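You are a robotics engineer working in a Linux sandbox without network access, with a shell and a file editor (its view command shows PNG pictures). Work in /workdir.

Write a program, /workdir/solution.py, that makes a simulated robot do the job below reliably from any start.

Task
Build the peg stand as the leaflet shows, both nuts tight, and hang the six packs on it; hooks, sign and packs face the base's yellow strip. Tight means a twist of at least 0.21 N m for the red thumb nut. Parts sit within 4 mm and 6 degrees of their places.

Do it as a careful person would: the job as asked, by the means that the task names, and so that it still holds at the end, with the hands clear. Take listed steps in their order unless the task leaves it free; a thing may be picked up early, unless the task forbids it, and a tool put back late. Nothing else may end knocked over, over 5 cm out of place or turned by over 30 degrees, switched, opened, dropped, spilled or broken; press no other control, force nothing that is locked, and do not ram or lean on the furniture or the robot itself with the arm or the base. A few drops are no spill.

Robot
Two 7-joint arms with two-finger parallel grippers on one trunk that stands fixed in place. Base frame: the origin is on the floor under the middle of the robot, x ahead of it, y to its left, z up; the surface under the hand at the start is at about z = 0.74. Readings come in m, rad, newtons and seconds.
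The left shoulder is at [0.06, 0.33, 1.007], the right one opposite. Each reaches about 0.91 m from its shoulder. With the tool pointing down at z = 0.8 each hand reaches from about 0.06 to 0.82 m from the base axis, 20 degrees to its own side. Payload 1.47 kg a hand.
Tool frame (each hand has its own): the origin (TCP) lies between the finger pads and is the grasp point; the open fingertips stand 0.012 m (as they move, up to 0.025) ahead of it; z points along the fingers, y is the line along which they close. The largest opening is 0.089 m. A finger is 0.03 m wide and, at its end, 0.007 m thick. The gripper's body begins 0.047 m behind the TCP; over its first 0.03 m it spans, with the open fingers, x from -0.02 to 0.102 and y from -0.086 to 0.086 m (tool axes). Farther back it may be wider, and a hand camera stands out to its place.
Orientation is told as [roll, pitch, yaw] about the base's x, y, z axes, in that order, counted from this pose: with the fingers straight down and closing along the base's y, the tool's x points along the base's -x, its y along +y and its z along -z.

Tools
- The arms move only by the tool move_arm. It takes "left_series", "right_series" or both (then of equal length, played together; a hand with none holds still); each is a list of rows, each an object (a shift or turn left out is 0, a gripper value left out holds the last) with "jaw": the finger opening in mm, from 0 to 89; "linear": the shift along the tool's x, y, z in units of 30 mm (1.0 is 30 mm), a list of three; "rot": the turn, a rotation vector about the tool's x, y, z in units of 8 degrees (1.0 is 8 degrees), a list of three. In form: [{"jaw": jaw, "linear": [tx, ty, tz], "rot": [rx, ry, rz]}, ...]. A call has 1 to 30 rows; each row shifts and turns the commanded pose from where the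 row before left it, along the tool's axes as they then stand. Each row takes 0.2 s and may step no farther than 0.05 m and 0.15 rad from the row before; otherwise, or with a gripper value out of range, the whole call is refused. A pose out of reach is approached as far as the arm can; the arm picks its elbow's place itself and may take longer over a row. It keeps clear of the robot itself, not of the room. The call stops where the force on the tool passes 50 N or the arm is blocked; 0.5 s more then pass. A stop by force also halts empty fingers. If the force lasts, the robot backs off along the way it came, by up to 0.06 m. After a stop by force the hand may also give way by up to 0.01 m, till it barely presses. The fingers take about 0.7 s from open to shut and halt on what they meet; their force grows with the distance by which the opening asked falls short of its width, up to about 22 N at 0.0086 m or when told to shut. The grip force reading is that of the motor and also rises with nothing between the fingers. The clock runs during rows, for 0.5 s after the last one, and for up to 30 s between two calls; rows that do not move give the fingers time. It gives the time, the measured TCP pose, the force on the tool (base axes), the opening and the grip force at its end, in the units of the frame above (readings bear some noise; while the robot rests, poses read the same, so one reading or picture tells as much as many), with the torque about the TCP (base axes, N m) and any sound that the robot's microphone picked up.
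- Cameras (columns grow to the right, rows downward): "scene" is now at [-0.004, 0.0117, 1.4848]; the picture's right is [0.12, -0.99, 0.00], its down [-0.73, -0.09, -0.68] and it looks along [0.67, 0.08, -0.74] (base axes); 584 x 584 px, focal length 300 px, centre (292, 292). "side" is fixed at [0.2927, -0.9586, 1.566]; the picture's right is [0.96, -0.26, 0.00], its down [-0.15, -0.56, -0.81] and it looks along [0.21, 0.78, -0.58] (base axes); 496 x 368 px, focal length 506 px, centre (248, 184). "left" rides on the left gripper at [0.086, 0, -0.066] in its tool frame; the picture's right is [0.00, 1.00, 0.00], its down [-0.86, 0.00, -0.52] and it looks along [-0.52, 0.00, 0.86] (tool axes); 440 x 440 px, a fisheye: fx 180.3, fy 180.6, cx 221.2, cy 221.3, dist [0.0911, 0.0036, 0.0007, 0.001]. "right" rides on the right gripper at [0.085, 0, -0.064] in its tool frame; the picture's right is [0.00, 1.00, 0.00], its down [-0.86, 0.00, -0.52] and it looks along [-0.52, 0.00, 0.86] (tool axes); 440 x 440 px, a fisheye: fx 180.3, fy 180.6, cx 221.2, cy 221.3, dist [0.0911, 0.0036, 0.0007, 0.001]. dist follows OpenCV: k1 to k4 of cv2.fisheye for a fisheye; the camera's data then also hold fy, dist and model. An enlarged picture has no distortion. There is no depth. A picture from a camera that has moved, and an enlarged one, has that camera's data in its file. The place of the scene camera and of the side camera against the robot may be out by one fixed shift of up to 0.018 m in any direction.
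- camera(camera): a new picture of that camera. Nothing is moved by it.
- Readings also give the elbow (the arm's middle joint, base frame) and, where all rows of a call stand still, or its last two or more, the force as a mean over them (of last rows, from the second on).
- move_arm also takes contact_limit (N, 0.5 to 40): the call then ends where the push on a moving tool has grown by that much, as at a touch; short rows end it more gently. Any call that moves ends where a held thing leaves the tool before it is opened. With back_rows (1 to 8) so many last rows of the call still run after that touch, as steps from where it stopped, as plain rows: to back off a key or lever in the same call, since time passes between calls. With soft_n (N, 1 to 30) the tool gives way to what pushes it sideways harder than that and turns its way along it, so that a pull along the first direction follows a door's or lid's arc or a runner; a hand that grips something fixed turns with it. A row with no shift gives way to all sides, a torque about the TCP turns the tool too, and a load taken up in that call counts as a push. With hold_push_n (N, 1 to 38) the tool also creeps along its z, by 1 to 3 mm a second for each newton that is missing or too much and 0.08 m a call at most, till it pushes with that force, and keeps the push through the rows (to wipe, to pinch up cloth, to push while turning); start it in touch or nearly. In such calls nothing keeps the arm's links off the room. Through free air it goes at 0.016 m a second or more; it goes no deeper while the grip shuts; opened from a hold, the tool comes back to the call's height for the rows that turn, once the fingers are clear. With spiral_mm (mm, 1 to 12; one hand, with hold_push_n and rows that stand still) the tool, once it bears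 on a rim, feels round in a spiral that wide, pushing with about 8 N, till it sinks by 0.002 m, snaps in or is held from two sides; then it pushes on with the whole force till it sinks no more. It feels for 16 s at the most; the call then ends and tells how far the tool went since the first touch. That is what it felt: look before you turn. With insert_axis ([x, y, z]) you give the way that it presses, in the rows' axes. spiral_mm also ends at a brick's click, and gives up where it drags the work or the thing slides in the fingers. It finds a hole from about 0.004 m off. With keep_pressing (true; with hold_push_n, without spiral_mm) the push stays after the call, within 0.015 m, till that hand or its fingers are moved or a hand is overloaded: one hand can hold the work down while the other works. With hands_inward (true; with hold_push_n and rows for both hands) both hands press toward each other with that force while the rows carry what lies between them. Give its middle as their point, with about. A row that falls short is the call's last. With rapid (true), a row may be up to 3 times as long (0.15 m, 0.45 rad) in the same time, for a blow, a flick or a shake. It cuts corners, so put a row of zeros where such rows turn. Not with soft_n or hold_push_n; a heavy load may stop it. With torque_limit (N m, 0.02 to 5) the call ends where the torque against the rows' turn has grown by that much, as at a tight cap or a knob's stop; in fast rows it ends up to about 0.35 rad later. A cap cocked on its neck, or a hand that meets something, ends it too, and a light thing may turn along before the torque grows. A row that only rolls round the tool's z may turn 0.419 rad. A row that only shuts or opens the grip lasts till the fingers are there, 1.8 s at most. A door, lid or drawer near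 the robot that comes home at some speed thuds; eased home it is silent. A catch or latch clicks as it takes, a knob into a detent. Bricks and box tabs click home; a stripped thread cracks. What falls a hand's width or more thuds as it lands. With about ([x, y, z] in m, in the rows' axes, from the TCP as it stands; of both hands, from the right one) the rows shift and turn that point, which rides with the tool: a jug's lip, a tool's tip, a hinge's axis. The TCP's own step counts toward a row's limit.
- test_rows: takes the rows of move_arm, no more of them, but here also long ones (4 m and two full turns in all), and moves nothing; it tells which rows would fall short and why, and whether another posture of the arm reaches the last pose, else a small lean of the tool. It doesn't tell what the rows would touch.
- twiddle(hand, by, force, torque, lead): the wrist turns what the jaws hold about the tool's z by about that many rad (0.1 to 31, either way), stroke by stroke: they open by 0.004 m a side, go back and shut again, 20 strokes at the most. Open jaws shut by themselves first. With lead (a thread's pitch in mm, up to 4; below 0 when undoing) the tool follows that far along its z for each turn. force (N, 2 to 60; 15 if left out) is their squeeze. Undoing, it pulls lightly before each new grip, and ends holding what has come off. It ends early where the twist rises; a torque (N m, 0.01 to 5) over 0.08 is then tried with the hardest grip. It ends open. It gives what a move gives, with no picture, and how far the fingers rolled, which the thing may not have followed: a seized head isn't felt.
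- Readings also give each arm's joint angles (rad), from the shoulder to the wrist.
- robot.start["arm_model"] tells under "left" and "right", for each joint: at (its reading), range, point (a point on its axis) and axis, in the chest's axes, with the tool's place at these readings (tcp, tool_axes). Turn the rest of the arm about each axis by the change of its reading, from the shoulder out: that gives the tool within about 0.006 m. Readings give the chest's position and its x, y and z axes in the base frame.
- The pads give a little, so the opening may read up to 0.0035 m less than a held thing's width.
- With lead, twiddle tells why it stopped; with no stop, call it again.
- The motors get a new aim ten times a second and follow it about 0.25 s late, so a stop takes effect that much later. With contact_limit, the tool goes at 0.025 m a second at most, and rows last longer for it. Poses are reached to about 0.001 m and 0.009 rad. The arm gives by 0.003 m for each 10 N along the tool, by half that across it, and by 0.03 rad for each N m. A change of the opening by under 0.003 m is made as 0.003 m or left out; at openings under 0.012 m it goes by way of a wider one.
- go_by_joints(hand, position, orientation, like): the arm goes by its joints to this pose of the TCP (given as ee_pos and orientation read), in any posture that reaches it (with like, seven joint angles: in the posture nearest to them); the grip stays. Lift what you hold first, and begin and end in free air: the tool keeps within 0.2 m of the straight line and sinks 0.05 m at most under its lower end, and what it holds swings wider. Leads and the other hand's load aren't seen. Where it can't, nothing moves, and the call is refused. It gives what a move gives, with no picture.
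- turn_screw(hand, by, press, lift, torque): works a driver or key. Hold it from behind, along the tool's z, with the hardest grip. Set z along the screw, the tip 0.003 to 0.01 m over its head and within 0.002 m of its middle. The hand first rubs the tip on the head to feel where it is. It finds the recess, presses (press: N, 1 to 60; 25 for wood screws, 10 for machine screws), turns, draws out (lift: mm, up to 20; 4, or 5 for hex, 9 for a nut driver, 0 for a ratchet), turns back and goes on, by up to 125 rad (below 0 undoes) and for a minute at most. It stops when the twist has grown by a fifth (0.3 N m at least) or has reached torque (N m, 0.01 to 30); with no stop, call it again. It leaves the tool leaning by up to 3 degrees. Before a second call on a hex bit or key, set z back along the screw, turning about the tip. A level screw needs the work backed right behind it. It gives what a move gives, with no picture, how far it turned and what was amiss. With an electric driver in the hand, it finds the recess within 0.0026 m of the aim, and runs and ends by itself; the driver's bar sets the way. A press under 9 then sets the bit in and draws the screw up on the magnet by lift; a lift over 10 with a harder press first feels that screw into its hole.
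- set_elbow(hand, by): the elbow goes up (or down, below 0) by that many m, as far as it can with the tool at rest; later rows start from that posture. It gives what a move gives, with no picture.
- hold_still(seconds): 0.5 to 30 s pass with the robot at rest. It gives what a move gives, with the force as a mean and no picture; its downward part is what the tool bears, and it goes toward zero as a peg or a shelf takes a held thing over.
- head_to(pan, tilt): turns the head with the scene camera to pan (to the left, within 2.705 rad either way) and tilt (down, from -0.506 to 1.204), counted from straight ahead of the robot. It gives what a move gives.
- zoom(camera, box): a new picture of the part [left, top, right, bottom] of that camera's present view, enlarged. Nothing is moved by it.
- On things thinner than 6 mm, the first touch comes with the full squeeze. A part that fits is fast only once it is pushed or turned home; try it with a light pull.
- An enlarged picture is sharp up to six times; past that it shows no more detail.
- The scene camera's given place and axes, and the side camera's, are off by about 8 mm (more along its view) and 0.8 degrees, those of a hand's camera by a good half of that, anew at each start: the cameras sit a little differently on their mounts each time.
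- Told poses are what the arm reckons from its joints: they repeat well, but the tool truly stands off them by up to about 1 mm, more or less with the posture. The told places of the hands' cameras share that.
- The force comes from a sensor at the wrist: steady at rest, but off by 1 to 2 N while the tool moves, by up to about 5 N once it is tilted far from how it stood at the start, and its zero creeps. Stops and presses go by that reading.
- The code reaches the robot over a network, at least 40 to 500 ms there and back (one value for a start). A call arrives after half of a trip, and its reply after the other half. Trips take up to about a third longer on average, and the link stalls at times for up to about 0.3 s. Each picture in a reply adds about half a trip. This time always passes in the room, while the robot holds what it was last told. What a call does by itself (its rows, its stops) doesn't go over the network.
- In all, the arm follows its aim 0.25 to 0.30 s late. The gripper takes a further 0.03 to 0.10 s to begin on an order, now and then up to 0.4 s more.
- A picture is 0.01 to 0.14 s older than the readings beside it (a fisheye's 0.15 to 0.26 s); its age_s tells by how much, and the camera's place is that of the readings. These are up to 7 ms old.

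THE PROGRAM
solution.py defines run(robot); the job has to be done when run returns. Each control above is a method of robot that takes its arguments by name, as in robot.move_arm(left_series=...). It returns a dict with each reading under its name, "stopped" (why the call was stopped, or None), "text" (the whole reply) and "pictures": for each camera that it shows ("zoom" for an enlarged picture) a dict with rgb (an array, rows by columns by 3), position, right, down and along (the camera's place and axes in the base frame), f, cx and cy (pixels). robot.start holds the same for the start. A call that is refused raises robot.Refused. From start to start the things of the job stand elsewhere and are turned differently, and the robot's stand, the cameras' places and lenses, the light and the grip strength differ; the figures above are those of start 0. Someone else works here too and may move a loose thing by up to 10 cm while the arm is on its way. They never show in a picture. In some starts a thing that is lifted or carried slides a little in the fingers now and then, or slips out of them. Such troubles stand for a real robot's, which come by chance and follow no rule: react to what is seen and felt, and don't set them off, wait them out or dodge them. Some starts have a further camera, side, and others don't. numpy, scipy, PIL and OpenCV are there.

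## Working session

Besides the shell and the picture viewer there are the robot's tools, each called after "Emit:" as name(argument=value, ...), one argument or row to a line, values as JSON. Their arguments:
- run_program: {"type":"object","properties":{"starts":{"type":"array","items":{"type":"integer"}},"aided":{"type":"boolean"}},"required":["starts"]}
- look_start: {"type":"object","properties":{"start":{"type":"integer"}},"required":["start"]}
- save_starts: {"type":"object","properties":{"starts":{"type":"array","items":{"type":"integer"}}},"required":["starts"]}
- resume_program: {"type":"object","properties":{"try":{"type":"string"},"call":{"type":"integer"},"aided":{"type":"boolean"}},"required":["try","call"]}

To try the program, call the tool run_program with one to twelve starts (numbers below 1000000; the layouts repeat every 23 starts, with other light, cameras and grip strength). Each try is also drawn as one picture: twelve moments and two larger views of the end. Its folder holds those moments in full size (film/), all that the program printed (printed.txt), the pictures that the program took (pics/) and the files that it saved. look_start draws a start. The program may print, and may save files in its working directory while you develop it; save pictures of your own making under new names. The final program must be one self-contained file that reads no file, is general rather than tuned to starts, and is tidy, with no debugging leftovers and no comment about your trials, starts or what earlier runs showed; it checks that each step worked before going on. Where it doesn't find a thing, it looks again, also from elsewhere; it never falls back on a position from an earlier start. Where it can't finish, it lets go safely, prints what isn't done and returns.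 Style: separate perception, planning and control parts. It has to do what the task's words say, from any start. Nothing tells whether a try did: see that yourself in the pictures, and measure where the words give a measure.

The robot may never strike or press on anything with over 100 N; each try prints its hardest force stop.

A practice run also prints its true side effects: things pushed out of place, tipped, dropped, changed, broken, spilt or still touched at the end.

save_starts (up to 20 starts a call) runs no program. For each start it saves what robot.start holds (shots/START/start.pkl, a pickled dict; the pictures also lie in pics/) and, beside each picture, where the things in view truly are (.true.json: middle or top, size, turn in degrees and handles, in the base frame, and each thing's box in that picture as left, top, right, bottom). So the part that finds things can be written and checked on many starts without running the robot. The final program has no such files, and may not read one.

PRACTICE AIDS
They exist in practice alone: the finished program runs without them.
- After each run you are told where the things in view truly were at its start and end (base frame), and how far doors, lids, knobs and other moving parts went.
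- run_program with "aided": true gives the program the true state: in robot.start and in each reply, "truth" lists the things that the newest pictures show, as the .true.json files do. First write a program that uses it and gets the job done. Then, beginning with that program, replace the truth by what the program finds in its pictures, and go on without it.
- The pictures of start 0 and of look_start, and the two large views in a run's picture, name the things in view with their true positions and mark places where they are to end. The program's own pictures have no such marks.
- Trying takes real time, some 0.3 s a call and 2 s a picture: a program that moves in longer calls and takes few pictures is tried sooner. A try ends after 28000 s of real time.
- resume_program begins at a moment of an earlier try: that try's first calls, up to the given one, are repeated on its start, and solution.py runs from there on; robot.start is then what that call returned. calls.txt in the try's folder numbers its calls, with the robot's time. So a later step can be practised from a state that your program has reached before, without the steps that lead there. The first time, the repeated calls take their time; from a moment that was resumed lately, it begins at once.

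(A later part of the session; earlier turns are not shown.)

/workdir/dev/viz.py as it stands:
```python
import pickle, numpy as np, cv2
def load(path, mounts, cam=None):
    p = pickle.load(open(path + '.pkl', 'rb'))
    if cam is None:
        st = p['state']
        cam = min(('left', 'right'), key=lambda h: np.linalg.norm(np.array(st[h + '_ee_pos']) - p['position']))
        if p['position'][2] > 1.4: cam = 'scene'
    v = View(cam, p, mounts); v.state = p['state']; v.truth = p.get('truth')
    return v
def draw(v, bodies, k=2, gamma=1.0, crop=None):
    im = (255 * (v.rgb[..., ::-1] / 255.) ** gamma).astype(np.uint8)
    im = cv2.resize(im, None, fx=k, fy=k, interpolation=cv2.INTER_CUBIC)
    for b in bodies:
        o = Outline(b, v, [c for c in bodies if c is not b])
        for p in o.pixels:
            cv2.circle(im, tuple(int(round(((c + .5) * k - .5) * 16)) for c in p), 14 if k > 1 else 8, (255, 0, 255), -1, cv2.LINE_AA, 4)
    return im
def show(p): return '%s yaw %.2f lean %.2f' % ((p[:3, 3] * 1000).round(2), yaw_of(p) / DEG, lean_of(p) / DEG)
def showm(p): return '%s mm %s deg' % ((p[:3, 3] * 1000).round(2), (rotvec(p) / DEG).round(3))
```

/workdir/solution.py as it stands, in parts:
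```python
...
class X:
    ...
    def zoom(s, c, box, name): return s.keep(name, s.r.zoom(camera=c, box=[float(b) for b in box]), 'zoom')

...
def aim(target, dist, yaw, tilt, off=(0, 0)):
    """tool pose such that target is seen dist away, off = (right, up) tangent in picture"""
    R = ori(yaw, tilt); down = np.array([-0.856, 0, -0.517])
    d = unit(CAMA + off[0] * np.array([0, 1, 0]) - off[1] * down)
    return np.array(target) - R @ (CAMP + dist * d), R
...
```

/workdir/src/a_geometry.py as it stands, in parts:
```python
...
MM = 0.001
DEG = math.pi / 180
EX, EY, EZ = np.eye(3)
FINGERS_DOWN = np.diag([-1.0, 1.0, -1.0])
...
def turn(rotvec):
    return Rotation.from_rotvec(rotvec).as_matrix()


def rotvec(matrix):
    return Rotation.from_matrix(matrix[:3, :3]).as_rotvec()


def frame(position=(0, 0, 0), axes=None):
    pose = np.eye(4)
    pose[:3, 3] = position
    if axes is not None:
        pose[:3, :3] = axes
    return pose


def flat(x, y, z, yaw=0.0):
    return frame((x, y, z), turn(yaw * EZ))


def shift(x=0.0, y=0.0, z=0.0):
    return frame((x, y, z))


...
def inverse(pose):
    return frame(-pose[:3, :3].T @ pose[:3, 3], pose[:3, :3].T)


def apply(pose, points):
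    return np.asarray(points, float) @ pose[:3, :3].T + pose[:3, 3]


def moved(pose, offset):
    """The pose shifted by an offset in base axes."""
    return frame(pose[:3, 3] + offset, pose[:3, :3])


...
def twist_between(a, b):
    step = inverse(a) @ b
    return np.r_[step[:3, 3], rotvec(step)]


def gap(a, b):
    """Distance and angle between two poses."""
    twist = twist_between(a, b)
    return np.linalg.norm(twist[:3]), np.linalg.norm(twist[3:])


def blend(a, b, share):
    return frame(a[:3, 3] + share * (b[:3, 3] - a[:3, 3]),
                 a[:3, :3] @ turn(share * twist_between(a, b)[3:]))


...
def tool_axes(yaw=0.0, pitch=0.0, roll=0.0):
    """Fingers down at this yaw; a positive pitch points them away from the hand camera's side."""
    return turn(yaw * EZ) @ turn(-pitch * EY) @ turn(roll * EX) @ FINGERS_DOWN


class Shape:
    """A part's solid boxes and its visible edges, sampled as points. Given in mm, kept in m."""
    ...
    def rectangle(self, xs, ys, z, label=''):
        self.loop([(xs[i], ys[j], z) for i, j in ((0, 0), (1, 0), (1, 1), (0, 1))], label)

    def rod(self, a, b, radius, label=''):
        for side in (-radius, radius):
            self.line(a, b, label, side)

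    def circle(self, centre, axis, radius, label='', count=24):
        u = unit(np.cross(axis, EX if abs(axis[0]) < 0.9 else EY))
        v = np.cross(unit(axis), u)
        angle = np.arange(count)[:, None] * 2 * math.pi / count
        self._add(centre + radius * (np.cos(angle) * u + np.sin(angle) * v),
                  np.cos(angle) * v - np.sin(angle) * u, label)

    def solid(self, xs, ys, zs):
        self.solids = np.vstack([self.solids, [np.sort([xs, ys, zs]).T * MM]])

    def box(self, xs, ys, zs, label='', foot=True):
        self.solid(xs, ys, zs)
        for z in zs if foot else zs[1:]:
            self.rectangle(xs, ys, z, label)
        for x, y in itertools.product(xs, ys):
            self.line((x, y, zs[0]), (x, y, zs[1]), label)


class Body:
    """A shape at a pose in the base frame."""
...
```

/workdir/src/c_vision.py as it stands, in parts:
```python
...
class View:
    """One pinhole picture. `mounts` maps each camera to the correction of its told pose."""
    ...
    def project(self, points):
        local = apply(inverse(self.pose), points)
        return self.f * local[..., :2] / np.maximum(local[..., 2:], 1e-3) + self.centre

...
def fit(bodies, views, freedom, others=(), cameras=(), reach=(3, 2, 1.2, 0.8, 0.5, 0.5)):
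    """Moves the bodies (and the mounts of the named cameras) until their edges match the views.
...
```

```bash
cd /workdir && cat dev/dimfit.py && cat dev/m4.py && cat dev/e5.py && cat mont.py && ls shots/0 shots/0/pics && cat shots/0/pics/*scene*.true.json | head -c 3000
```

```text
exec(open('/workdir/src/a_geometry.py').read()); exec(open('/workdir/src/c_vision.py').read()); exec(open('/workdir/dev/viz.py').read())
import sys; sys.path.insert(0,'/workdir')
from mont import mont
np.set_printoptions(precision=4, suppress=True, linewidth=200)
def dimfit(build, dims, free, bodies, views, freedom, reach, others=(), sig=2.0):
    """alternates: joint GN over dims + poses (numeric)"""
    d0=dict(dims); p0=[b.pose for b in bodies]
    for r in reach:
        sh=build(dims)
        for b in bodies: b.shape=sh
        alt=[]
        for k in free:
            for e in (0.001,-0.001):
                s2=build({**dims,k:dims[k]+e})
                if len(s2.points)==len(sh.points): break
            else: raise Exception(k)
            alt.append((s2,e))
        J=[];O=[];W=[];S=[]
        n=len(free)+6*len(bodies)
        for i,b in enumerate(bodies):
            for v in views:
                o=Outline(b,v,[c for c in list(bodies)+list(others) if c is not b])
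                if len(o.index)<4: continue
                sc=v.f/np.median(o.depth); px=max(1.5,r*MM*sc)
                off,cl=o.find_edges(px)
                j=np.zeros((len(off),n))
                side=(o.local-sh.points[o.index]); rr=sh.radii[o.index]
                for k,(s2,e) in enumerate(alt):
                    loc=s2.points[o.index]+side*np.where(rr!=0,s2.radii[o.index]/np.where(rr!=0,rr,1),0)[:,None]
                    j[:,k]=((v.project(apply(b.pose,loc))-o.pixels)*o.normals).sum(1)/e
                for k in range(6):
                    t=np.zeros(6);t[k]=1e-5
                    j[:,len(free)+6*i+k]=((v.project(apply(nudged(b.pose,t),o.local))-o.pixels)*o.normals).sum(1)/1e-5
                J.append(j);O.append(off);W.append(cl/(0.25+(0.15*MM*sc)**2));S.append(np.full(len(off),max(.6,px/3)))
        J,O,W,S=map(np.concatenate,(J,O,W,S))
        sl=np.r_[np.full(len(free),sig),np.tile(freedom,len(bodies))]
        dr=np.r_[[dims[k]-d0[k] for k in free],np.concatenate([twist_between(a,b.pose) for a,b in zip(p0,bodies)])]
        st=np.zeros(n)
        for w in(2,1.4,1,1):
            rb=W/(1+((O-J@st)/(w*S))**2)**2; A=J*sl
            st=sl*np.linalg.solve(A.T@(A*rb[:,None])+np.eye(n),A.T@(rb*O)-dr/sl)
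        for k,x in zip(free,st): dims[k]+=x
        for i,b in enumerate(bodies): b.pose=nudged(b.pose,st[len(free)+6*i:][:6])
    sh=build(dims)
    for b in bodies: b.shape=sh
    print({k:round(float(dims[k]),2) for k in free},[show(b.pose) for b in bodies])
def bar(d):
    s=Shape(); s.box((-d['L'],d['L']),(-d['w'],d['w']),(0,d['h']),'bar',foot=False)
    for x in(-d['hx'],d['hx']): s.circle((x,0,d['h']),EZ,d['r'],'hole')
    for c in(-d['p'],0,d['p']):
        for sx in(-1,1):
            for sy in(-1,1):
                a,b=c+sx*d['ri'],c+sx*d['ro']; y0,y1=sy*d['w'],sy*d['rw']
                s.solid((a,b),(y0,y1),(0,d['h']))
                for P,Q in(((a,y0),(a,y1)),((a,y1),(b,y1)),((b,y1),(b,y0))):
                    P=np.array([*P,d['h']]);Q=np.array([*Q,d['h']]); s._add(np.array([P*.6+Q*.4,P*.4+Q*.6]),unit(Q-P),'rib')
    return s
def base(d):
    s=Shape(); s.box((-d['L'],d['L']),(-d['w'],d['w']),(0,d['t']),'plate',foot=False); s.rectangle((-d['sl'],d['sl']),(d['s0'],d['s1']),d['st'],'strip')
    for x in(-d['sx'],d['sx']):
        o,i,y=d['o'],d['i'],d['sy']
        s.box((x-o,x+o),(y-o,y+o),(d['t'],d['h']),'sock',foot=False); s.rectangle((x-i,x+i),(y-i,y+i),d['h'],'mouth')
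    return s
def sign(d):
    s=Shape(); s.box((-d['L'],d['L']),(-d['w'],d['w']),(d['z0'],d['z1']),'rail')
    s.box((-d['pl'],d['pl']),(d['y0'],d['y1']),(d['z1'],d['h']),'panel',foot=False)
    for x in(-1,1):
        s.circle((x*d['hx'],0,d['z1']),EZ,d['r'],'hole'); s.box((x*d['f0'],x*d['f1']),(-d['fw'],d['fw']),(0,d['z0']),'foot',foot=False)
    return s
def post(d):
    s=Shape(); w=d['w']; s.box((-w,w),(-w,w),(0,d['h']),'post',foot=False); s.rod((0,0,d['h']),(0,0,d['H']-1),d['r'],'stud'); s.solid((-2,2),(-2,2),(d['h'],d['H']-1)); s.circle((0,0,d['H']-1),EZ,d['r'],'tip',12)
    return s
def hook(d):
    s=Shape(1.5); w=d['w']
    s.box((-w,w),(-d['o'],d['o']),(0,d['t']),'top',foot=False)
    s.box((-w,w),(-d['o'],-d['i']),(-d['lf'],0),'front'); s.box((-w,w),(d['i'],d['o']),(-d['lb'],0),'back')
    a=np.array((0,-d['o'],d['z0'])); b=np.array((0,d['y1'],d['z1'])); c=np.array((0,d['y2'],d['z2']))
    s.rod(a,b,d['r'],'rod'); s.rod(b,c,d['r'],'tip'); s.circle(c,unit(c-b),d['r'],'end',12)
    return s
def pack(d):
    s=Shape(3); s.box((-d['w'],d['w']),(-d['t'],d['t']),(0,d['h']),'body'); s.box((-d['tw'],d['tw']),(-d['tt'],d['tt']),(d['h'],d['H']),'tab',foot=False)
    for y in(-1,1): s.circle((0,y*d['tt'],d['hz']),EY,d['r'],'hole')
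    return s
def nut(d):
    s=Shape(); s.circle((0,0,d['h']),EZ,d['R'],'rim',48); s.circle((0,0,d['z0']),EZ,d['R'],'rim0',48); s.circle((0,0,d['h']),EZ,d['r'],'hole'); s.solid((-9.5,9.5),(-9.5,9.5),(d['z0'],d['h']));s.solid((-12.5,12.5),(-5,5),(d['z0'],d['h']));s.solid((-5,5),(-12.5,12.5),(d['z0'],d['h']))
    return s
exec(open('/workdir/dev/dimfit.py').read())
D='/workdir/runs/008_start16/'
M={c:np.eye(4) for c in('left','right','scene')}
MOUNT_ERROR[:]=[6*MM,6*MM,10*MM,.8*DEG,.8*DEG,.8*DEG]
L=lambda s:[load(D+n,M) for n in s.split()]
db=dict(L=145,w=10,h=16,hx=130,r=3.75,p=80,ri=10.7,ro=14.3,rw=12.4)
da=dict(L=149.8,w=69.9,t=10,sl=130,s0=-64,s1=-46,st=10.4,sx=130,sy=40,o=12.1,i=8.35,h=44)
ds=dict(L=145,w=10,z0=4,z1=8,pl=85,y0=-1.5,y1=1.5,h=53,hx=130,r=3.8,f0=115,f1=145,fw=10)
B=[Body('bar',bar(db),flat(.303,-.023,.74,-88*DEG)),Body('base',base(da),flat(.559,.018,.74,-107*DEG)),Body('sign',sign(ds),flat(.384,.032,.74,-98*DEG))]
for c,V in(('left',L('c0 c1 c2')),('right',L('d0 d1 d2')),('scene',L('mid board tray'))):
    print(c,fit(B,V,FIXED,cameras=[c],reach=(20,14,10,8,6,4,3,2,1)),showm(M[c]))
V=L('c0 c1 c2 d0 d1 d2 mid')
print(fit(B,V,ON_TABLE,cameras=list(M),reach=(2,1,1,.5,.5)),[showm(m) for m in M.values()],[show(b.pose) for b in B])
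dimfit(base,da,'L w t sl s0 s1 st sx sy o i h'.split(),B[1:2],V,ON_TABLE,(1,1,.5,.5))
dimfit(sign,ds,'L w z1 pl y0 y1 h hx r f0'.split(),B[2:],V,ON_TABLE,(1,1,.5,.5))
def board(d):
    s=Shape(4); s.box((-d['w'],d['w']),(d['y0'],d['y1']),(0,12),'board',foot=False); s.box((-d['rl'],d['rl']),(-d['rw'],d['rw']),(12,d['rh']),'rack',foot=False)
    for x in(-45,45): s.box((x-d['o'],x+d['o']),(d['py']-d['o'],d['py']+d['o']),(12,d['ph']),'holder',foot=False)
    return s
dd=dict(w=100,y0=-135,y1=110,rl=90,rw=10,rh=43,o=14,py=80,ph=35)
W=[Body('board',board(dd),flat(.437,.329,.74,-89*DEG))]
dimfit(board,dd,list(dd),W,L('b0 b1 b2 board'),np.array([1*MM,1*MM,1e-5,1e-4,1e-4,DEG]),(10,8,6,4,3,2,1,1),sig=10)
dp=dict(w=8,h=145,H=180,r=2.9)
P=[Body('post',post(dp),flat(.516,.376,.752,-89*DEG)),Body('post',post(dp),flat(.518,.286,.752,-89*DEG))]
print(fit(P,L('b0 b1 b2 board'),ON_TABLE,W),[show(inverse(W[0].pose)@b.pose) for b in P])
dh=dict(w=10,o=12.85,i=10.6,t=2,lf=17,lb=12,z0=-14,y1=-63,z1=-14,y2=-73,z2=-9,r=2)
H=[Body('hook',hook(dh),W[0].pose@shift(x,0,.043)) for x in(-.06,0,.06)]
print(fit(H,L('b0 b1 b2'),np.array([3*MM,3*MM,2*MM,DEG,1e-4,DEG]),W),[show(inverse(W[0].pose)@b.pose) for b in H])
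dk=dict(w=28,t=11,h=77,tw=28,tt=1.5,H=108,hz=94,r=5.5)
K=[Body('pack',pack(dk),flat(x,y,.744,a*DEG)) for x,y,a in[(.502,-.252,-85),(.506,-.342,-85),(.566,-.249,-90),(.571,-.339,-90),(.631,-.246,-85),(.636,-.336,-90)]]
fit(K,L('t0 t1 tray'),ON_TABLE)
def tray(d):
    s=Shape(4); a,b,t,h=d['w'],d['l'],d['t'],d['h']
    s.rectangle((-a,a),(-b,b),h); s.rectangle((-a+t,a-t),(-b+t,b-t),h); return s
dt=dict(w=95,l=105,t=4,h=25)
T=[Body('tray',tray(dt),flat(.569,-.294,.74,-87.5*DEG))]
dimfit(tray,dt,list(dt),T,L('t0 t1 tray'),ON_TABLE,(10,8,6,4,3,2,1,1),K,sig=10)
print([show(inverse(T[0].pose)@b.pose) for b in K])
A=B+W+P+H+K+T
mont('/tmp/a.png',[draw(v,A,2,0.8) for v in L('b0 b1 t1 board')]+[load(D+n,M).rgb[...,::-1] for n in('leaf','above')],3,620)
import sys
def run(robot):
    sys.stdout = open('log.txt', 'w')
    x = X(robot)
    x.move('right',[.30,-.62,1.08],ori(-70)); x.move('left',[.30,.6,1.08],ori(80))
    x.last=robot.head_to(pan=0.0,tilt=0.88)
    p=x.cam('scene','all')
    def zs(pts,name):
        d=np.array(pts)-p['position']; u=p['cx']+p['f']*(d@p['right'])/(d@p['along']); v=p['cy']+p['f']*(d@p['down'])/(d@p['along'])
        c=np.array([u.max()+u.min(),v.max()+v.min()])/2; h=max(np.ptp(u),np.ptp(v))/2
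        x.zoom('scene',[c[0]-h,c[1]-h,c[0]+h,c[1]+h],name)
    zs([[.3,.5,.74],[.7,.2,.94],[.3,.2,.74]],'board'); zs([[.3,.2,.74],[.7,-.15,.74],[.3,-.15,.74]],'mid'); zs([[.45,-.15,.74],[.7,-.45,.86],[.45,-.45,.74]],'tray')
    zs([[.7,.25,.74],[.7,-.2,.74],[.85,0,1.05]],'leaf'); zs([[.7,.03,.74],[.7,-.17,.74],[.76,-.07,.85]],'above')
    def shot(h, name, target, dist, yaw, tilt, half, off=(0, 0.25)):
        P, R = aim(target, dist, yaw, tilt, off); x.move(h, P, R); x.zoom(h, boxat(off, half), name)
    shot('left','b0',[.43,.33,.76],.36,30,0,85); shot('left','b1',[.43,.33,.76],.36,90,20,85); shot('left','b2',[.43,.33,.76],.36,170,10,85)
    shot('left','c0',[.53,.02,.75],.36,100,0,85);shot('left','c1',[.53,.02,.75],.36,30,0,85);shot('left','c2',[.53,.02,.75],.36,-30,10,85)
    shot('left','lf',[.8,.02,.85],.5,-20,35,110)
    for i,(a,w) in enumerate([(0,89),(0,36),(0,3),(90,36)]):
        Z=np.array([0,-1.,0]); los=unit(np.array([.42,0,1.15])-p['position']); Xv=rot(Z*np.radians(a))@-los; Xv=unit(Xv-Z*(Xv@Z))
        R=np.column_stack([Xv,np.cross(Z,Xv),Z]); P=np.array([.42,-.06,1.15])
        if i==0: x.move('left',[.42,.1,1.15],ori(0)); x.joints('left',P,R)
        x.move('left',P,R,jaw=w,still=5); zs([P+[0,-.04,0],P+[0,.2,0]],'grip%d'%i)
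    x.joints('left',np.array([.4,.2,1.1]),ori(30))
    x.move('left',[.33,.15,.85],ori(30))
    for w in(89,56,28,16,0):
        x.jaw('left',w); x.move('left',[.33,.15,.775]); x.move('left',[.33,.15,.74],step=.002,contact_limit=3); print('TOUCH',w,x.last['left_ee_pos'],x.last['left_wrist_force'],x.last['stopped']); x.rel('left',[0,0,.02])
    x.move('left',[.33,.15,1.08]);x.move('left',[.30,.6,1.08],ori(80))
    shot('right','t0',[.57,-.29,.76],.38,-20,0,85); shot('right','t1',[.57,-.29,.76],.38,-90,15,85); shot('right','d0',[.53,.02,.75],.36,-100,0,85);shot('right','d1',[.53,.02,.75],.36,-30,0,85);shot('right','d2',[.53,.02,.75],.36,30,10,85)
    sys.stdout.flush()
import sys,cv2,numpy as np
def mont(out,files,cols=2,size=None):
    ims=[cv2.imread(f) if isinstance(f,str) else f for f in files]
    if size: ims=[cv2.resize(i,(size,int(i.shape[0]*size/i.shape[1])),interpolation=cv2.INTER_AREA if size<i.shape[1] else cv2.INTER_CUBIC) for i in ims]
    h=max(i.shape[0] for i in ims);w=max(i.shape[1] for i in ims)
    rows=(len(ims)+cols-1)//cols
    M=np.zeros((rows*h,cols*w,3),np.uint8)
    for k,i in enumerate(ims): M[k//cols*h:k//cols*h+i.shape[0],k%cols*w:k%cols*w+i.shape[1]]=i
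    cv2.imwrite(out,M)
if __name__=='__main__':
    mont(sys.argv[1],sys.argv[4:],int(sys.argv[2]),int(sys.argv[3]))
shots/0:
pics
start.pkl

shots/0/pics:
000_left.json
000_left.png
000_left.true.json
000_right.json
000_right.png
000_right.true.json
000_scene.json
000_scene.png
000_scene.true.json
000_side.json
000_side.png
000_side.true.json
{"time_s": 0.0, "things": [{"name": "peg stand base", "centre": [0.657, 0.067, 0.762], "size": [0.3, 0.14, 0.044], "yaw": -90.0, "tilt": 0, "foot_top_z": [0.74, 0.784], "box": [249, 273, 344, 317]}, {"name": "white post", "centre": [0.789, 0.428, 0.842], "size": [0.016, 0.016, 0.181], "yaw": -92.0, "tilt": 0, "foot_top_z": [0.752, 0.933], "box": [192, 217, 202, 256]}, {"name": "white post", "centre": [0.785, 0.338, 0.842], "size": [0.016, 0.016, 0.181], "yaw": -92.0, "tilt": 0, "foot_top_z": [0.752, 0.933]}, {"name": "cross bar", "centre": [0.499, 0.082, 0.748], "size": [0.29, 0.025, 0.016], "yaw": -96.0, "tilt": 0, "foot_top_z": [0.74, 0.756], "box": [240, 321, 337, 347]}, {"name": "header sign", "centre": [0.786, 0.082, 0.766], "size": [0.29, 0.02, 0.053], "yaw": -87.0, "tilt": 0, "foot_top_z": [0.74, 0.793], "box": [266, 258, 339, 274]}, {"name": "peg hook", "centre": [0.679, 0.447, 0.775], "size": [0.02, 0.087, 0.019], "yaw": -92.0, "tilt": 1, "foot_top_z": [0.765, 0.785], "box": [183, 264, 195, 285]}, {"name": "green hand wipes pack", "centre": [0.578, -0.246, 0.798], "size": [0.056, 0.022, 0.108], "yaw": -64.0, "tilt": 0, "foot_top_z": [0.744, 0.852], "box": [388, 298, 416, 329]}, {"name": "green hand wipes pack", "centre": [0.733, -0.274, 0.798], "size": [0.056, 0.022, 0.108], "yaw": -69.0, "tilt": 0, "foot_top_z": [0.744, 0.852], "box": [393, 265, 414, 291]}, {"name": "peg hook", "centre": [0.677, 0.387, 0.775], "size": [0.02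, 0.087, 0.019], "yaw": -92.0, "tilt": 1, "foot_top_z": [0.765, 0.785], "box": [200, 266, 208, 287]}, {"name": "pink face wipes pack", "centre": [0.615, -0.328, 0.798], "size": [0.056, 0.022, 0.108], "yaw": -64.0, "tilt": 0, "foot_top_z": [0.744, 0.852], "box": [414, 291, 443, 322]}, {"name": "pink face wipes pack", "centre": [0.637, -0.219, 0.798], "size": [0.056, 0.022, 0.108], "yaw": -69.0, "tilt": 0, "foot_top_z": [0.744, 0.852], "box": [377, 283, 404, 313]}, {"name": "peg hook", "centre": [0.675, 0.327, 0.775], "size": [0.02, 0.087, 0.019], "yaw": -92.0, "tilt": 1, "foot_top_z": [0.765, 0.785], "box": [217, 268, 228, 289]}, {"name": "blue lens wipes pack", "centre": [0.696, -0.192, 0.798], "size": [0.056, 0.022, 0.108], "yaw": -64.0, "tilt": 0, "foot_top_z": [0.744, 0.852], "box": [368, 268, 392, 299]}, {"name": "blue lens wipes pack", "centre": [0.674, -0.301, 0.798], "size": [0.056, 0.022, 0.108], "yaw": -69.0, "tilt": 0, "foot_top_z": [0.744, 0.852], "box": [402, 277, 430, 304]}, {"name": "red thumb nut", "centre": [0.594, 0.279, 0.748], "size": [0.028, 0.028, 0.016], "yaw": -105.0, "tilt": 0, "foot_top_z": [0.74, 0.756], "box": [226, 299, 235, 308]}, {"name": "red thumb nut", "centre": [0.48, 0.487, 0.748], "size": [0.028, 0.028, 0.016], "yaw": 41.0, "tilt": 0, "foot_top_z": [0.74, 0.756], "box": [148, 320, 159, 330]}]}
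```

```bash
cd /workdir && python3 mont.py /tmp/b.png 2 700 runs/008_start16/leaf.png runs/008_start16/above.png runs/008_start16/all.png runs/008_start16/board.png; ls runs/008_start16 runs/005_start0
```

```text
runs/005_start0:
bar0.pkl
bar0.png
bar1.pkl
bar1.png
bar2.pkl
bar2.png
cal0.pkl
cal0.png
cal1.pkl
cal1.png
cal2.pkl
cal2.png
cal3.pkl
cal3.png
cal5.pkl
cal5.png
cal6.pkl
cal6.png
calls.txt
calr2.pkl
calr2.png
calr3.pkl
calr3.png
calr5.pkl
calr5.png
film
film.png
hook1.pkl
hook1.png
hook2.pkl
hook2.png
log.txt
nut0.pkl
nut0.png
nut1.pkl
nut1.png
pack0.pkl
pack0.png
pack1.pkl
pack1.png
pack2.pkl
pack2.png
pack3.pkl
pack3.png
pics
post0.pkl
post0.png
post1.pkl
post1.png
post2.pkl
post2.png
printed.txt
sign0.pkl
sign0.png
sign1.pkl
sign1.png
sign2.pkl
sign2.png
sock1.pkl
sock1.png
solution.py

runs/008_start16:
above.pkl
above.png
all.pkl
all.png
b0.pkl
b0.png
b1.pkl
b1.png
b2.pkl
b2.png
board.pkl
board.png
c0.pkl
c0.png
c1.pkl
c1.png
c2.pkl
c2.png
calls.txt
d0.pkl
d0.png
d1.pkl
d1.png
d2.pkl
d2.png
film
film.png
grip0.pkl
grip0.png
grip1.pkl
grip1.png
grip2.pkl
grip2.png
grip3.pkl
grip3.png
leaf.pkl
leaf.png
lf.pkl
lf.png
log.txt
mid.pkl
mid.png
pics
printed.txt
solution.py
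t0.pkl
t0.png
t1.pkl
t1.png
tray.pkl
tray.png
```

View /tmp/b.png

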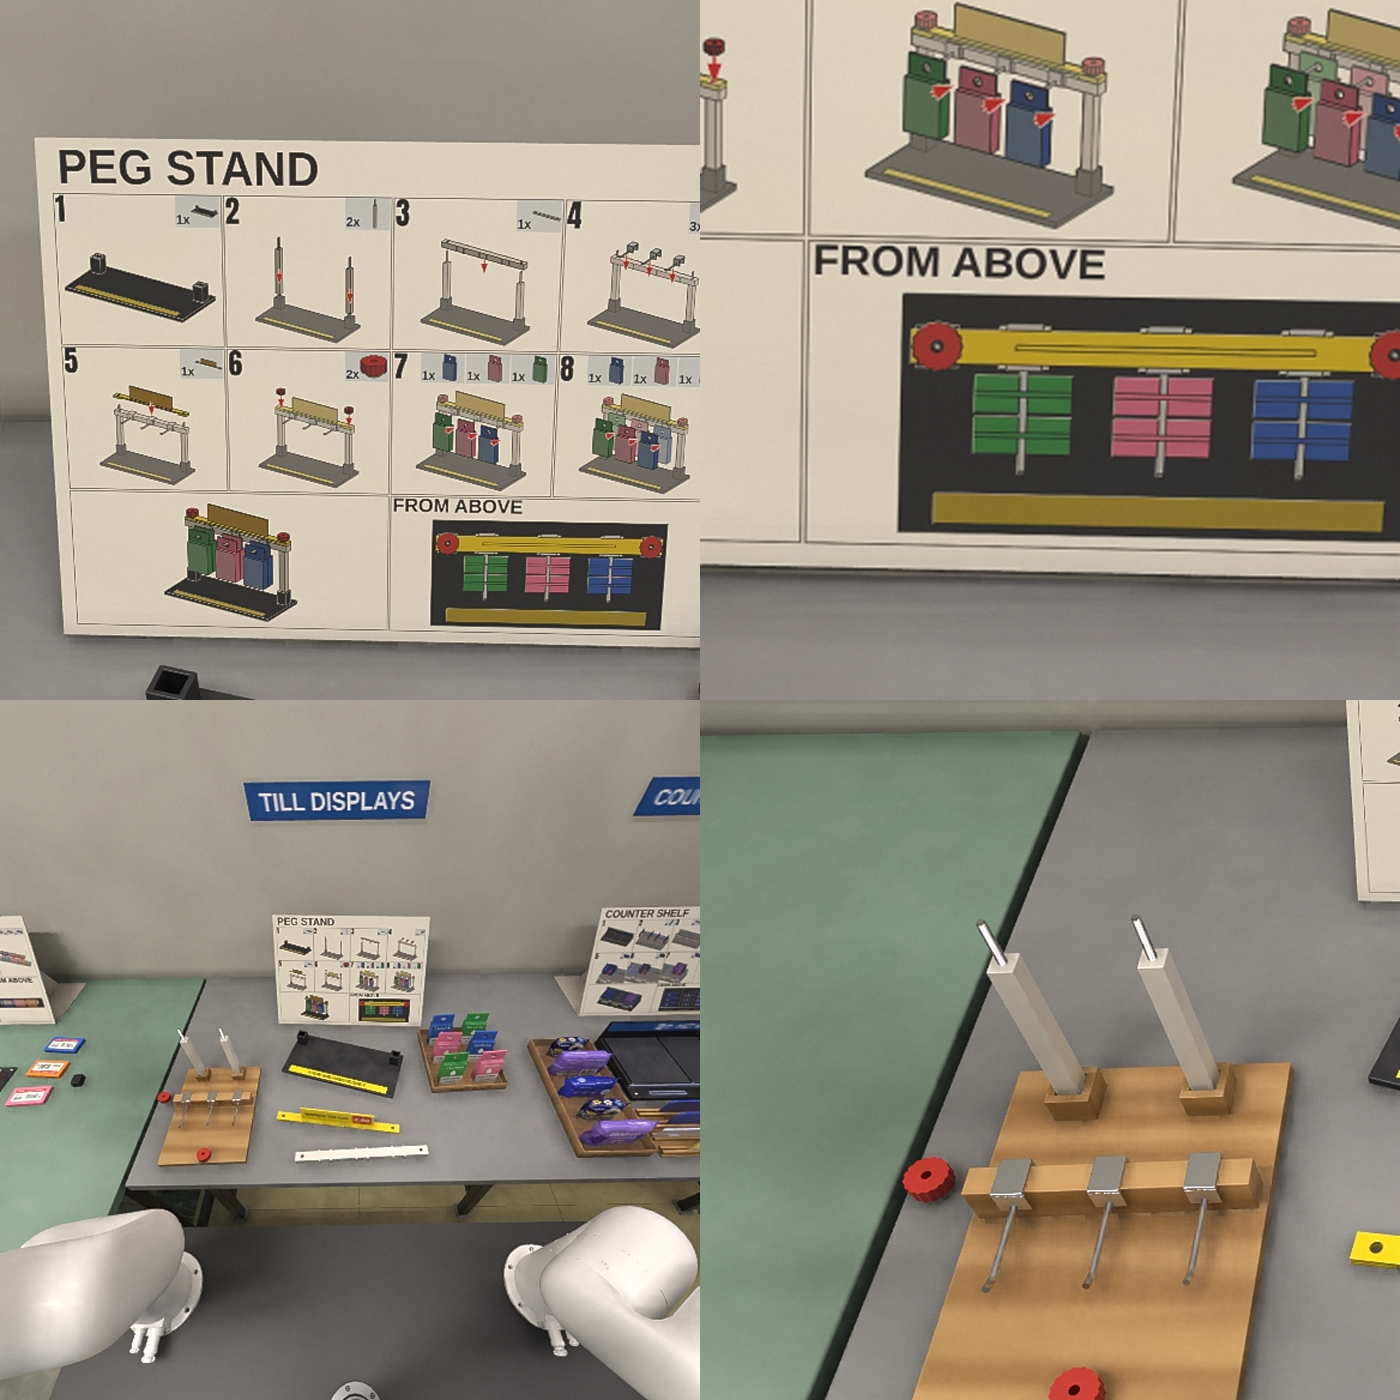

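View /workdir/start0/pics/000_side.png

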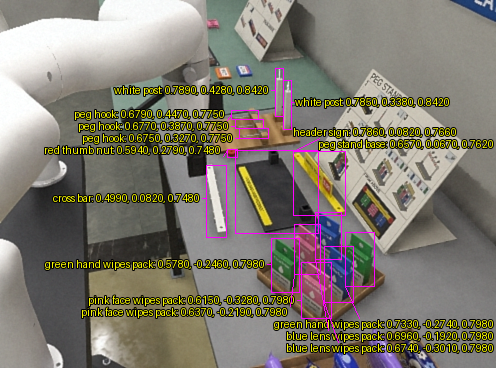

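```bash
cd /workdir && python3 dev/m4.py 2>&1 | cut -c1-700; grep -h -m2 "stopped in row" runs/*/log.txt runs/*/printed.txt | cut -c1-600 | head -3; head -c 600 runs/008_start16/calls.txt; python3 - <<'E'
import pickle
d=pickle.load(open('shots/16/start.pkl','rb'))
print([k for k in d]); print(d['arm_model']['left']['range'])
E
```

```text
left [0.9302 0.9143 0.9421] [ 5.24  6.96 -3.81] mm [0.253 0.12  0.506] deg
right [0.315  0.6396 0.7069] [ 0.79  3.21 -2.38] mm [ 0.305 -0.302  1.026] deg
scene [0.8021 0.9817 0.7847] [-2.68  7.02 -3.93] mm [0.785 0.089 0.602] deg
[0.7556 0.8274 0.7956] ['[ 3.74  5.61 -3.88] mm [0.065 0.479 0.161] deg', '[-0.43  2.23 -2.14] mm [0.192 0.004 0.629] deg', '[ 2.37  5.8  -3.28] mm [ 0.704 -0.254  0.256] deg'] ['[303.46 -24.73 740.  ] yaw -87.04 lean 0.00', '[558.67  18.41 740.  ] yaw -106.56 lean 0.00', '[383.99  30.71 740.  ] yaw -97.50 lean 0.00']
{'L': 150.06, 'w': 69.66, 't': 9.17, 'sl': 130.23, 's0': -64.74, 's1': -46.26, 'st': 10.88, 'sx': 130.07, 'sy': 39.5, 'o': 11.93, 'i': 8.31, 'h': 43.97} ['[559.17  18.32 740.  ] yaw -106.58 lean 0.00']
{'L': 144.96, 'w': 10.03, 'z1': 8.05, 'pl': 84.68, 'y0': -1.45, 'y1': 1.35, 'h': 53.02, 'hx': 130.05, 'r': 3.96, 'f0': 115.0} ['[384.02  30.64 740.  ] yaw -97.50 lean 0.00']
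{'w': 94.84, 'y0': -139.57, 'y1': 110.63, 'rl': 89.5, 'rw': 11.3, 'rh': 40.57, 'o': 14.55, 'py': 81.01, 'ph': 33.88} ['[436.06 328.7  740.  ] yaw -88.01 lean 0.00']
[0.6142 0.6434] ['[-44.97  81.47  12.  ] yaw -0.59 lean 0.00', '[45.18 81.3  12.  ] yaw 0.03 lean 0.00']
[0.7873 0.8601 0.75  ] ['[-59.8    1.22  43.94] yaw -0.04 lean 0.15', '[ 0.2   1.34 44.11] yaw 0.23 lean 0.02', '[59.68  1.27 43.12] yaw -0.15 lean 1.02']
{'w': 92.52, 'l': 97.72, 't': 0.0, 'h': 25.3} ['[ 570.57 -294.61  740.  ] yaw -86.71 lean 0.00']
['[-47.19 -65.83   4.01] yaw 5.84 lean 0.00', '[ 41.88 -67.25   4.  ] yaw 1.66 lean 0.00', '[-45.32   0.15   4.  ] yaw -3.17 lean 0.00', '[46.05 -0.36  4.  ] yaw -4.49 lean 0.00', '[-45.27  64.2    4.  ] yaw -0.19 lean 0.00', '[45.45 64.54  3.99] yaw -4.88 lean 0.00']
move left [0.33 0.15 0.74] err mm [-0.1 -0.4 12.2] deg [-0.09 -0.19 -0.06] stopped in row 14 (left hand): the force on the tool changed by as much as was asked; the commanded pose now lies on the row's line, as far along as the tool got F [0.1, 0.2, 0.1] w 0.0888 q [1.012, 0.044, -0.412, 2.77, 0.063, 0.335, -2.075]
TOUCH 89 [0.3299, 0.1496, 0.7522] [0.1, 0.2, 0.1] stopped in row 14 (left hand): the force on the tool changed by as much as was asked; the commanded pose now lies on the row's line, as far along as the tool got
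1 3.4 s move_arm
2 6.7 s move_arm
3 8.1 s head_to
4 8.5 s camera
5 9.1 s zoom
6 9.7 s zoom
7 10.3 s zoom
8 10.9 s zoom
9 11.5 s zoom
10 14.8 s move_arm
11 15.2 s zoom
12 18.0 s move_arm
13 18.4 s zoom
14 22.5 s move_arm
15 22.9 s zoom
16 26.1 s move_arm
17 26.5 s zoom
18 29.4 s move_arm
19 29.8 s zoom
20 32.8 s move_arm
21 33.2 s zoom
22 35.1 s move_arm
23 35.5 s zoom
24 38.0 s move_arm
25 40.9 s go_by_joints
26 43.0 s move_arm
27 43.4 s zoom
28 45.8 s move_arm
29 46.2 s zoom
30 48.5 s move_arm
31 48.9 s zoom
32 53.4 s move_arm
33 53.8 s zoom
34 56.7 s go_by_joints
35 58.8 s move_arm
36 60.3 s['stopped', 'text', 'clock', 'left_ee_pos', 'left_orientation', 'left_wrist_force', 'left_ft_torque', 'left_grip_width', 'left_finger_force', 'left_joint angles', 'left_elbow', 'right_ee_pos', 'right_orientation', 'right_wrist_force', 'right_ft_torque', 'right_grip_width', 'right_finger_force', 'right_joint angles', 'right_elbow', 'chest position', 'chest axes', 'head pan, tilt', 'pictures', 'arm_model']
[[-3.05433, 3.05433], [-2.02458, 2.05949], [-3.05433, 3.05433], [-0.05236, 3.15905], [-3.05433, 3.05433], [-1.65806, 3.10669], [-3.05433, 3.05433]]
```

```bash
cd /workdir && cat > src/b_parts.py <<'E'


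# ---------------------------------------------------------------------------
# Part models (mm)
# ---------------------------------------------------------------------------

SOCKETS = ((-130, 40), (130, 40))
SOCKET_FLOOR, SOCKET_TOP = 10, 44
POST_LENGTH, STUD_TIP = 145, 181
BAR_HEIGHT, RAIL_TOP, NUT_HEIGHT = 16, 8, 16
HOOK_PLACES = (-80, 0, 80)
PACK_HOLE = 94


def base_shape():
    shape = Shape()
    shape.box((-150, 150), (-70, 70), (0, SOCKET_FLOOR), 'plate', foot=False)
    shape.rectangle((-130, 130), (-64, -46), 10.5, 'strip')
    for x, y in SOCKETS:
        shape.box((x - 12.1, x + 12.1), (y - 12.1, y + 12.1), (SOCKET_FLOOR, SOCKET_TOP), 'socket', foot=False)
        shape.rectangle((x - 8.35, x + 8.35), (y - 8.35, y + 8.35), SOCKET_TOP, 'socket')
    return shape


def post_shape():
    shape = Shape()
    shape.box((-8, 8), (-8, 8), (0, POST_LENGTH), 'post')
    shape.rod((0, 0, POST_LENGTH), (0, 0, STUD_TIP - 1), 2.9, 'stud')
    shape.solid((-2.2, 2.2), (-2.2, 2.2), (POST_LENGTH, STUD_TIP))
    return shape


def bar_shape():
    shape = Shape()
    shape.box((-145, 145), (-10, 10), (0, BAR_HEIGHT), 'bar')
    for x, _ in SOCKETS:
        shape.circle((x, 0, BAR_HEIGHT), EZ, 3.75, 'hole')
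    for place, side in itertools.product(HOOK_PLACES, (-1, 1)):
        shape.box((place + side * 10.7, place + side * 14.3), (-12.4, 12.4), (0, BAR_HEIGHT - 0.1), 'rib')
    return shape


def sign_shape():
    shape = Shape()
    shape.box((-145, 145), (-10, 10), (4, RAIL_TOP), 'rail')
    shape.box((-85, 85), (-1.5, 1.5), (RAIL_TOP, 53), 'panel', foot=False)
    for side in (-1, 1):
        shape.circle((side * 130, 0, RAIL_TOP), EZ, 3.85, 'hole')
        shape.box((side * 115, side * 145), (-10, 10), (0, 4), 'foot')
    return shape


def hook_shape():
    shape = Shape(1.5)
    shape.box((-10, 10), (-12.85, 12.85), (0, 2), 'clip', foot=False)
    shape.box((-10, 10), (-12.85, -10.6), (-17, 0), 'clip')
    shape.box((-10, 10), (10.6, 12.85), (-12, 0), 'clip')
    shape.rod((0, -12.85, -14), (0, -63, -14), 2, 'rod')
    shape.rod((0, -63, -14), (0, -73, -9), 2, 'rod')
    shape.solid((-1.4, 1.4), (-63, -12.85), (-15.4, -12.6))
    shape.solid((-1.4, 1.4), (-74, -68), (-12, -8))
    return shape


def nut_shape():
    shape = Shape()
    for z in (5, NUT_HEIGHT):
        shape.circle((0, 0, z), EZ, 13.6, 'rim', 40)
    shape.circle((0, 0, NUT_HEIGHT), EZ, 3.2, 'hole', 16)
    for a, b in ((9.5, 9.5), (12.5, 5), (5, 12.5)):
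        shape.solid((-a, a), (-b, b), (5, NUT_HEIGHT))
    return shape


def pack_shape():
    shape = Shape(3)
    shape.box((-28, 28), (-11, 11), (0, 77), 'body')
    shape.box((-28, 28), (-1.5, 1.5), (77, 108), 'tab', foot=False)
    for y in (-1.5, 1.5):
        shape.circle((0, y, PACK_HOLE), EY, 5.5, 'hole')
    return shape


def board_shape():
    shape = Shape(4)
    shape.box((-95, 95), (-150, 110), (0, 12), 'board', foot=False)
    shape.box((-90, 90), (-10, 10), (12, 43), 'rack', foot=False)
    for x in (-45, 45):
        shape.box((x - 14.5, x + 14.5), (65.5, 94.5), (12, 34), 'holder', foot=False)
    return shape


def tray_shape():
    shape = Shape(4)
    for side in (-1, 1):
        shape.box((side * 89, side * 93), (-98, 98), (0, 25), 'wall', foot=False)
        shape.box((-93, 93), (side * 94, side * 98), (0, 25), 'wall', foot=False)
    return shape


SHAPES = {'base': base_shape(), 'post': post_shape(), 'bar': bar_shape(), 'sign': sign_shape(),
          'hook': hook_shape(), 'nut': nut_shape(), 'pack': pack_shape(), 'board': board_shape(),
          'tray': tray_shape()}


def part(kind, pose):
    return Body(kind, SHAPES[kind], pose)
E
cat > dev/ylib.py <<'E'
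import sys, pickle
np.set_printoptions(precision=4, suppress=True, linewidth=200)
def show(p): return '%s rv %s' % ((p[:3, 3] * 1000).round(2), (rotvec(p) / DEG).round(2))
CAM = frame((0.086, 0, -0.066), np.column_stack([[0, 1, 0], [-0.856, 0, -0.517], [-0.517, 0, 0.856]]))
class Y:
    def __init__(s, robot):
        s.r = robot; s.last = dict(robot.start); s.aim = {h: s.pose(h) for h in ('left', 'right')}
        s.M = {c: np.eye(4) for c in ('left', 'right', 'scene')}; s.scene = None
    def pose(s, h):
        return frame(s.last[h + '_ee_pos'], Rotation.from_euler('xyz', s.last[h + '_orientation']).as_matrix() @ FINGERS_DOWN)
    def rows(s, a, b, step, ang=0.14):
        d, t = gap(a, b); n = max(1, math.ceil(d / step), math.ceil(t / ang)); out = []
        for i in range(n):
            tw = twist_between(blend(a, b, i / n), blend(a, b, (i + 1) / n))
            out.append({'linear': (tw[:3] / 0.03).tolist(), 'rot': (tw[3:] / (8 * DEG)).tolist()})
        return out
    def note(s, h, what):
        L = s.last
        print('%.1f' % L['clock'], what, h, 'at', (s.pose(h)[:3, 3] * 1000).round(1), 'F', L[h + '_wrist_force'], 'T', L[h + '_ft_torque'], 'w', L[h + '_grip_width'], L[h + '_finger_force'], '|', (L['stopped'] or '')[:200], {k: v for k, v in L.items() if not k.startswith(('left_', 'right_', 'chest', 'head')) and k not in ('text', 'stopped', 'pictures', 'clock', 'truth', 'arm_model') and 'allow' not in k})
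        sys.stdout.flush()
    def go(s, h, *poses, step=0.04, jaw=None, still=0, **kw):
        rows = []; a = s.aim[h]
        for b in poses: rows += s.rows(a, b, step); a = b
        rows += [{} for _ in range(still)]
        if jaw is not None: rows[0]['jaw'] = jaw
        for i in range(0, len(rows), 30):
            s.last = s.r.move_arm(**{h + '_series': rows[i:i + 30]}, **kw)
            if s.last['stopped']: break
        e = twist_between(a, s.pose(h))
        s.aim[h] = s.pose(h) if s.last['stopped'] or 'hold_push_n' in kw or 'soft_n' in kw or np.linalg.norm(e[:3]) > .006 else a
        s.note(h, 'go %s err %s %s' % (kw, (a[:3, :3] @ e[:3] * 1000).round(1), (a[:3, :3] @ e[3:] / DEG).round(2)))
    def rel(s, h, d, **kw): s.go(h, moved(s.aim[h], np.array(d) * MM), **kw)
    def jaw(s, h, mm):
        s.last = s.r.move_arm(**{h + '_series': [{'jaw': mm}]}); s.note(h, 'jaw %s' % mm)
    def call(s, name, h, **kw):
        s.last = getattr(s.r, name)(hand=h, **kw); s.aim[h] = s.pose(h); s.note(h, name + str(kw))
    def keep(s, c, p, name):
        p = dict(p); p['state'] = {k: v for k, v in s.last.items() if k not in ('pictures', 'text', 'arm_model', 'truth')}
        cv2.imwrite(name + '.png', p['rgb'][..., ::-1]); pickle.dump(p, open(name + '.pkl', 'wb'))
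        return View(c, p, s.M)
    def look(s, c, name, point, radius):
        if c == 'scene':
            if s.scene is None: s.scene = s.r.camera(camera='scene')['pictures']['scene']
            v = View(c, s.scene, s.M); u = v.project(point); half = max(48, v.f * radius / np.linalg.norm(v.pose[:3, 3] - point))
        else:
            q = apply(inverse(s.pose(c) @ CAM @ s.M[c]), point); r = np.hypot(*q[:2]); th = math.atan2(r, q[2])
            u = 221 + 180.3 * th * (1 + .0911 * th * th) * q[:2] / r; half = max(37, 180.3 * math.atan(radius / np.linalg.norm(q)))
        return s.keep(c, s.r.zoom(camera=c, box=[float(b) for b in (*(u - half), *(u + half))])['pictures']['zoom'], name)
def tool(p, yaw=0, pitch=0, roll=0): return frame(np.array(p) * MM, tool_axes(yaw * DEG, pitch * DEG, roll * DEG))
def cal16(y):
    for c, t, r in (('left', (3.74, 5.61, -3.88), (0.065, 0.479, 0.161)), ('right', (-0.43, 2.23, -2.14), (0.192, 0.004, 0.629)), ('scene', (2.37, 5.8, -3.28), (0.704, -0.254, 0.256))):
        y.M[c] = frame(np.array(t) * MM, turn(np.array(r) * DEG))
BASE = flat(.5590, .0183, .74, -106.57 * DEG); BOARD = flat(.4375, .3287, .74, -88.1 * DEG)
BAR = flat(.3035, -.0247, .74, -87.04 * DEG); SIGN = flat(.384, .0307, .74, -97.5 * DEG)
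def mm(x=0, y=0, z=0): return shift(x * MM, y * MM, z * MM)
def up(p, z): return moved(p, (0, 0, z * MM))
E
cat > dev/e6.py <<'E'
def run(robot):
    sys.stdout = open('log.txt', 'w')
    y = Y(robot); cal16(y)
    y.go('right', tool([300, -620, 1080], -70)); y.last = robot.head_to(pan=0.0, tilt=0.88)
    for i, (px, sx, off) in enumerate([(45, -130, (0, 0)), (-45, 130, (1.5, 0))]):
        P = BOARD @ mm(px, 80, 12); G = tool([0, 0, 141], 180)
        y.go('left', up(y.aim['left'], 0), up(P @ G, 120), jaw=40); y.go('left', up(P @ G, 30))
        v = y.look('left', 'pre%d' % i, apply(P, (0, 0, .09)), .09)
        y.go('left', P @ G, step=.02); y.jaw('left', 0); y.rel('left', (0, 0, 30), step=.01); y.rel('left', (0, 0, 30))
        S = BASE @ mm(sx, 40, 10)
        y.go('left', up(S @ G, 50), up(S @ G, 38))
        b = part('base', BASE.copy()); p = part('post', y.pose('left') @ inverse(G))
        vs = [y.look('left', 'al%d' % i, apply(S, (0, 0, .05)), .04), y.look('scene', 'als%d' % i, apply(S, (0, 0, .08)), .1)]
        print(fit([b, p], vs, np.array([[2 * MM, 2 * MM, 1e-5, 1e-4, 1e-4, .3 * DEG], [1 * MM, 1 * MM, 1 * MM, .5 * DEG, .5 * DEG, .2 * DEG]])), show(inverse(BASE) @ b.pose), show(inverse(b.pose @ mm(sx, 40, 10)) @ p.pose))
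        e = (b.pose @ mm(sx + off[0], 40 + off[1], 48))[:3, 3] - p.position
        y.rel('left', e / MM)
        y.rel('left', (0, 0, -42), step=.004, contact_limit=5)
        y.look('left', 'in%d' % i, apply(S, (0, 0, .05)), .04)
        y.go('left', y.aim['left'], still=6, hold_push_n=15, spiral_mm=4); print(y.last['text'][-900:])
        y.go('left', y.aim['left'], still=6, hold_push_n=25)
        y.jaw('left', 40); y.rel('left', (0, 0, 75))
        y.look('scene', 'done%d' % i, apply(S, (0, 0, .09)), .1)
    sys.stdout.flush()
E
cat > mk.sh <<'E'
#!/bin/sh
cat src/a_geometry.py src/b_parts.py src/c_vision.py dev/ylib.py dev/$1.py > solution.py
E
chmod +x mk.sh; ./mk.sh e6; python3 -c "import solution"
```

```text
(no output)
```

Emit:
run_program(
  starts=[16],
)

```text
start 16: the program ran to its end; ended at 81 s after 39 calls; force stops 0; side effects: none; picture: runs/009_start16/film.png
truly, at the start (base frame, m): peg stand base middle [0.559, 0.018, 0.762], turned -107.0 degrees; white post middle [0.516, 0.376, 0.842], turned -89.0 degrees; white post middle [0.518, 0.286, 0.842], turned -89.0 degrees; cross bar middle [0.303, -0.023, 0.748], turned -88.0 degrees; header sign middle [0.384, 0.032, 0.766], turned -98.0 degrees; peg hook middle [0.406, 0.388, 0.775], turned -89.0 degrees; green hand wipes pack middle [0.502, -0.252, 0.798], turned -85.0 degrees; green hand wipes pack middle [0.636, -0.336, 0.798], turned -90.0 degrees; peg hook middle [0.407, 0.328, 0.775], turned -89.0 degrees; pink face wipes pack middle [0.506, -0.342, 0.798], turned -85.0 degrees; pink face wipes pack middle [0.566, -0.249, 0.798], turned -90.0 degrees; peg hook middle [0.409, 0.268, 0.775], turned -89.0 degrees; blue lens wipes pack middle [0.631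, -0.246, 0.798], turned -85.0 degrees; blue lens wipes pack middle [0.571, -0.339, 0.798], turned -90.0 degrees; red thumb nut middle [0.457, 0.461, 0.748], turned 43.0 degrees; red thumb nut middle [0.302, 0.319, 0.76], turned -31.0 degrees
truly, at the end (base frame, m): peg stand base middle [0.559, 0.018, 0.762], turned -107.0 degrees; white post middle [0.558, -0.118, 0.84], turned -107.0 degrees; white post middle [0.58, 0.149, 0.776], turned -118.0 degrees; cross bar middle [0.303, -0.023, 0.748], turned -88.0 degrees; header sign middle [0.384, 0.032, 0.766], turned -98.0 degrees; peg hook middle [0.406, 0.388, 0.775], turned -89.0 degrees; green hand wipes pack middle [0.502, -0.252, 0.798], turned -85.0 degrees; green hand wipes pack middle [0.636, -0.336, 0.798], turned -90.0 degrees; peg hook middle [0.407, 0.328, 0.775], turned -89.0 degrees; pink face wipes pack middle [0.506, -0.342, 0.798], turned -85.0 degrees; pink face wipes pack middle [0.566, -0.249, 0.798], turned -90.0 degrees; peg hook middle [0.409, 0.268, 0.775], turned -89.0 degrees; blue lens wipes pack middle [0.631, -0.246, 0.798], turned -85.0 degrees; blue lens wipes pack middle [0.571, -0.339, 0.798], turned -90.0 degrees; red thumb nut middle [0.457, 0.461, 0.748], turned 43.0 degrees; red thumb nut middle [0.302, 0.319, 0.76], turned -31.0 degrees
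```

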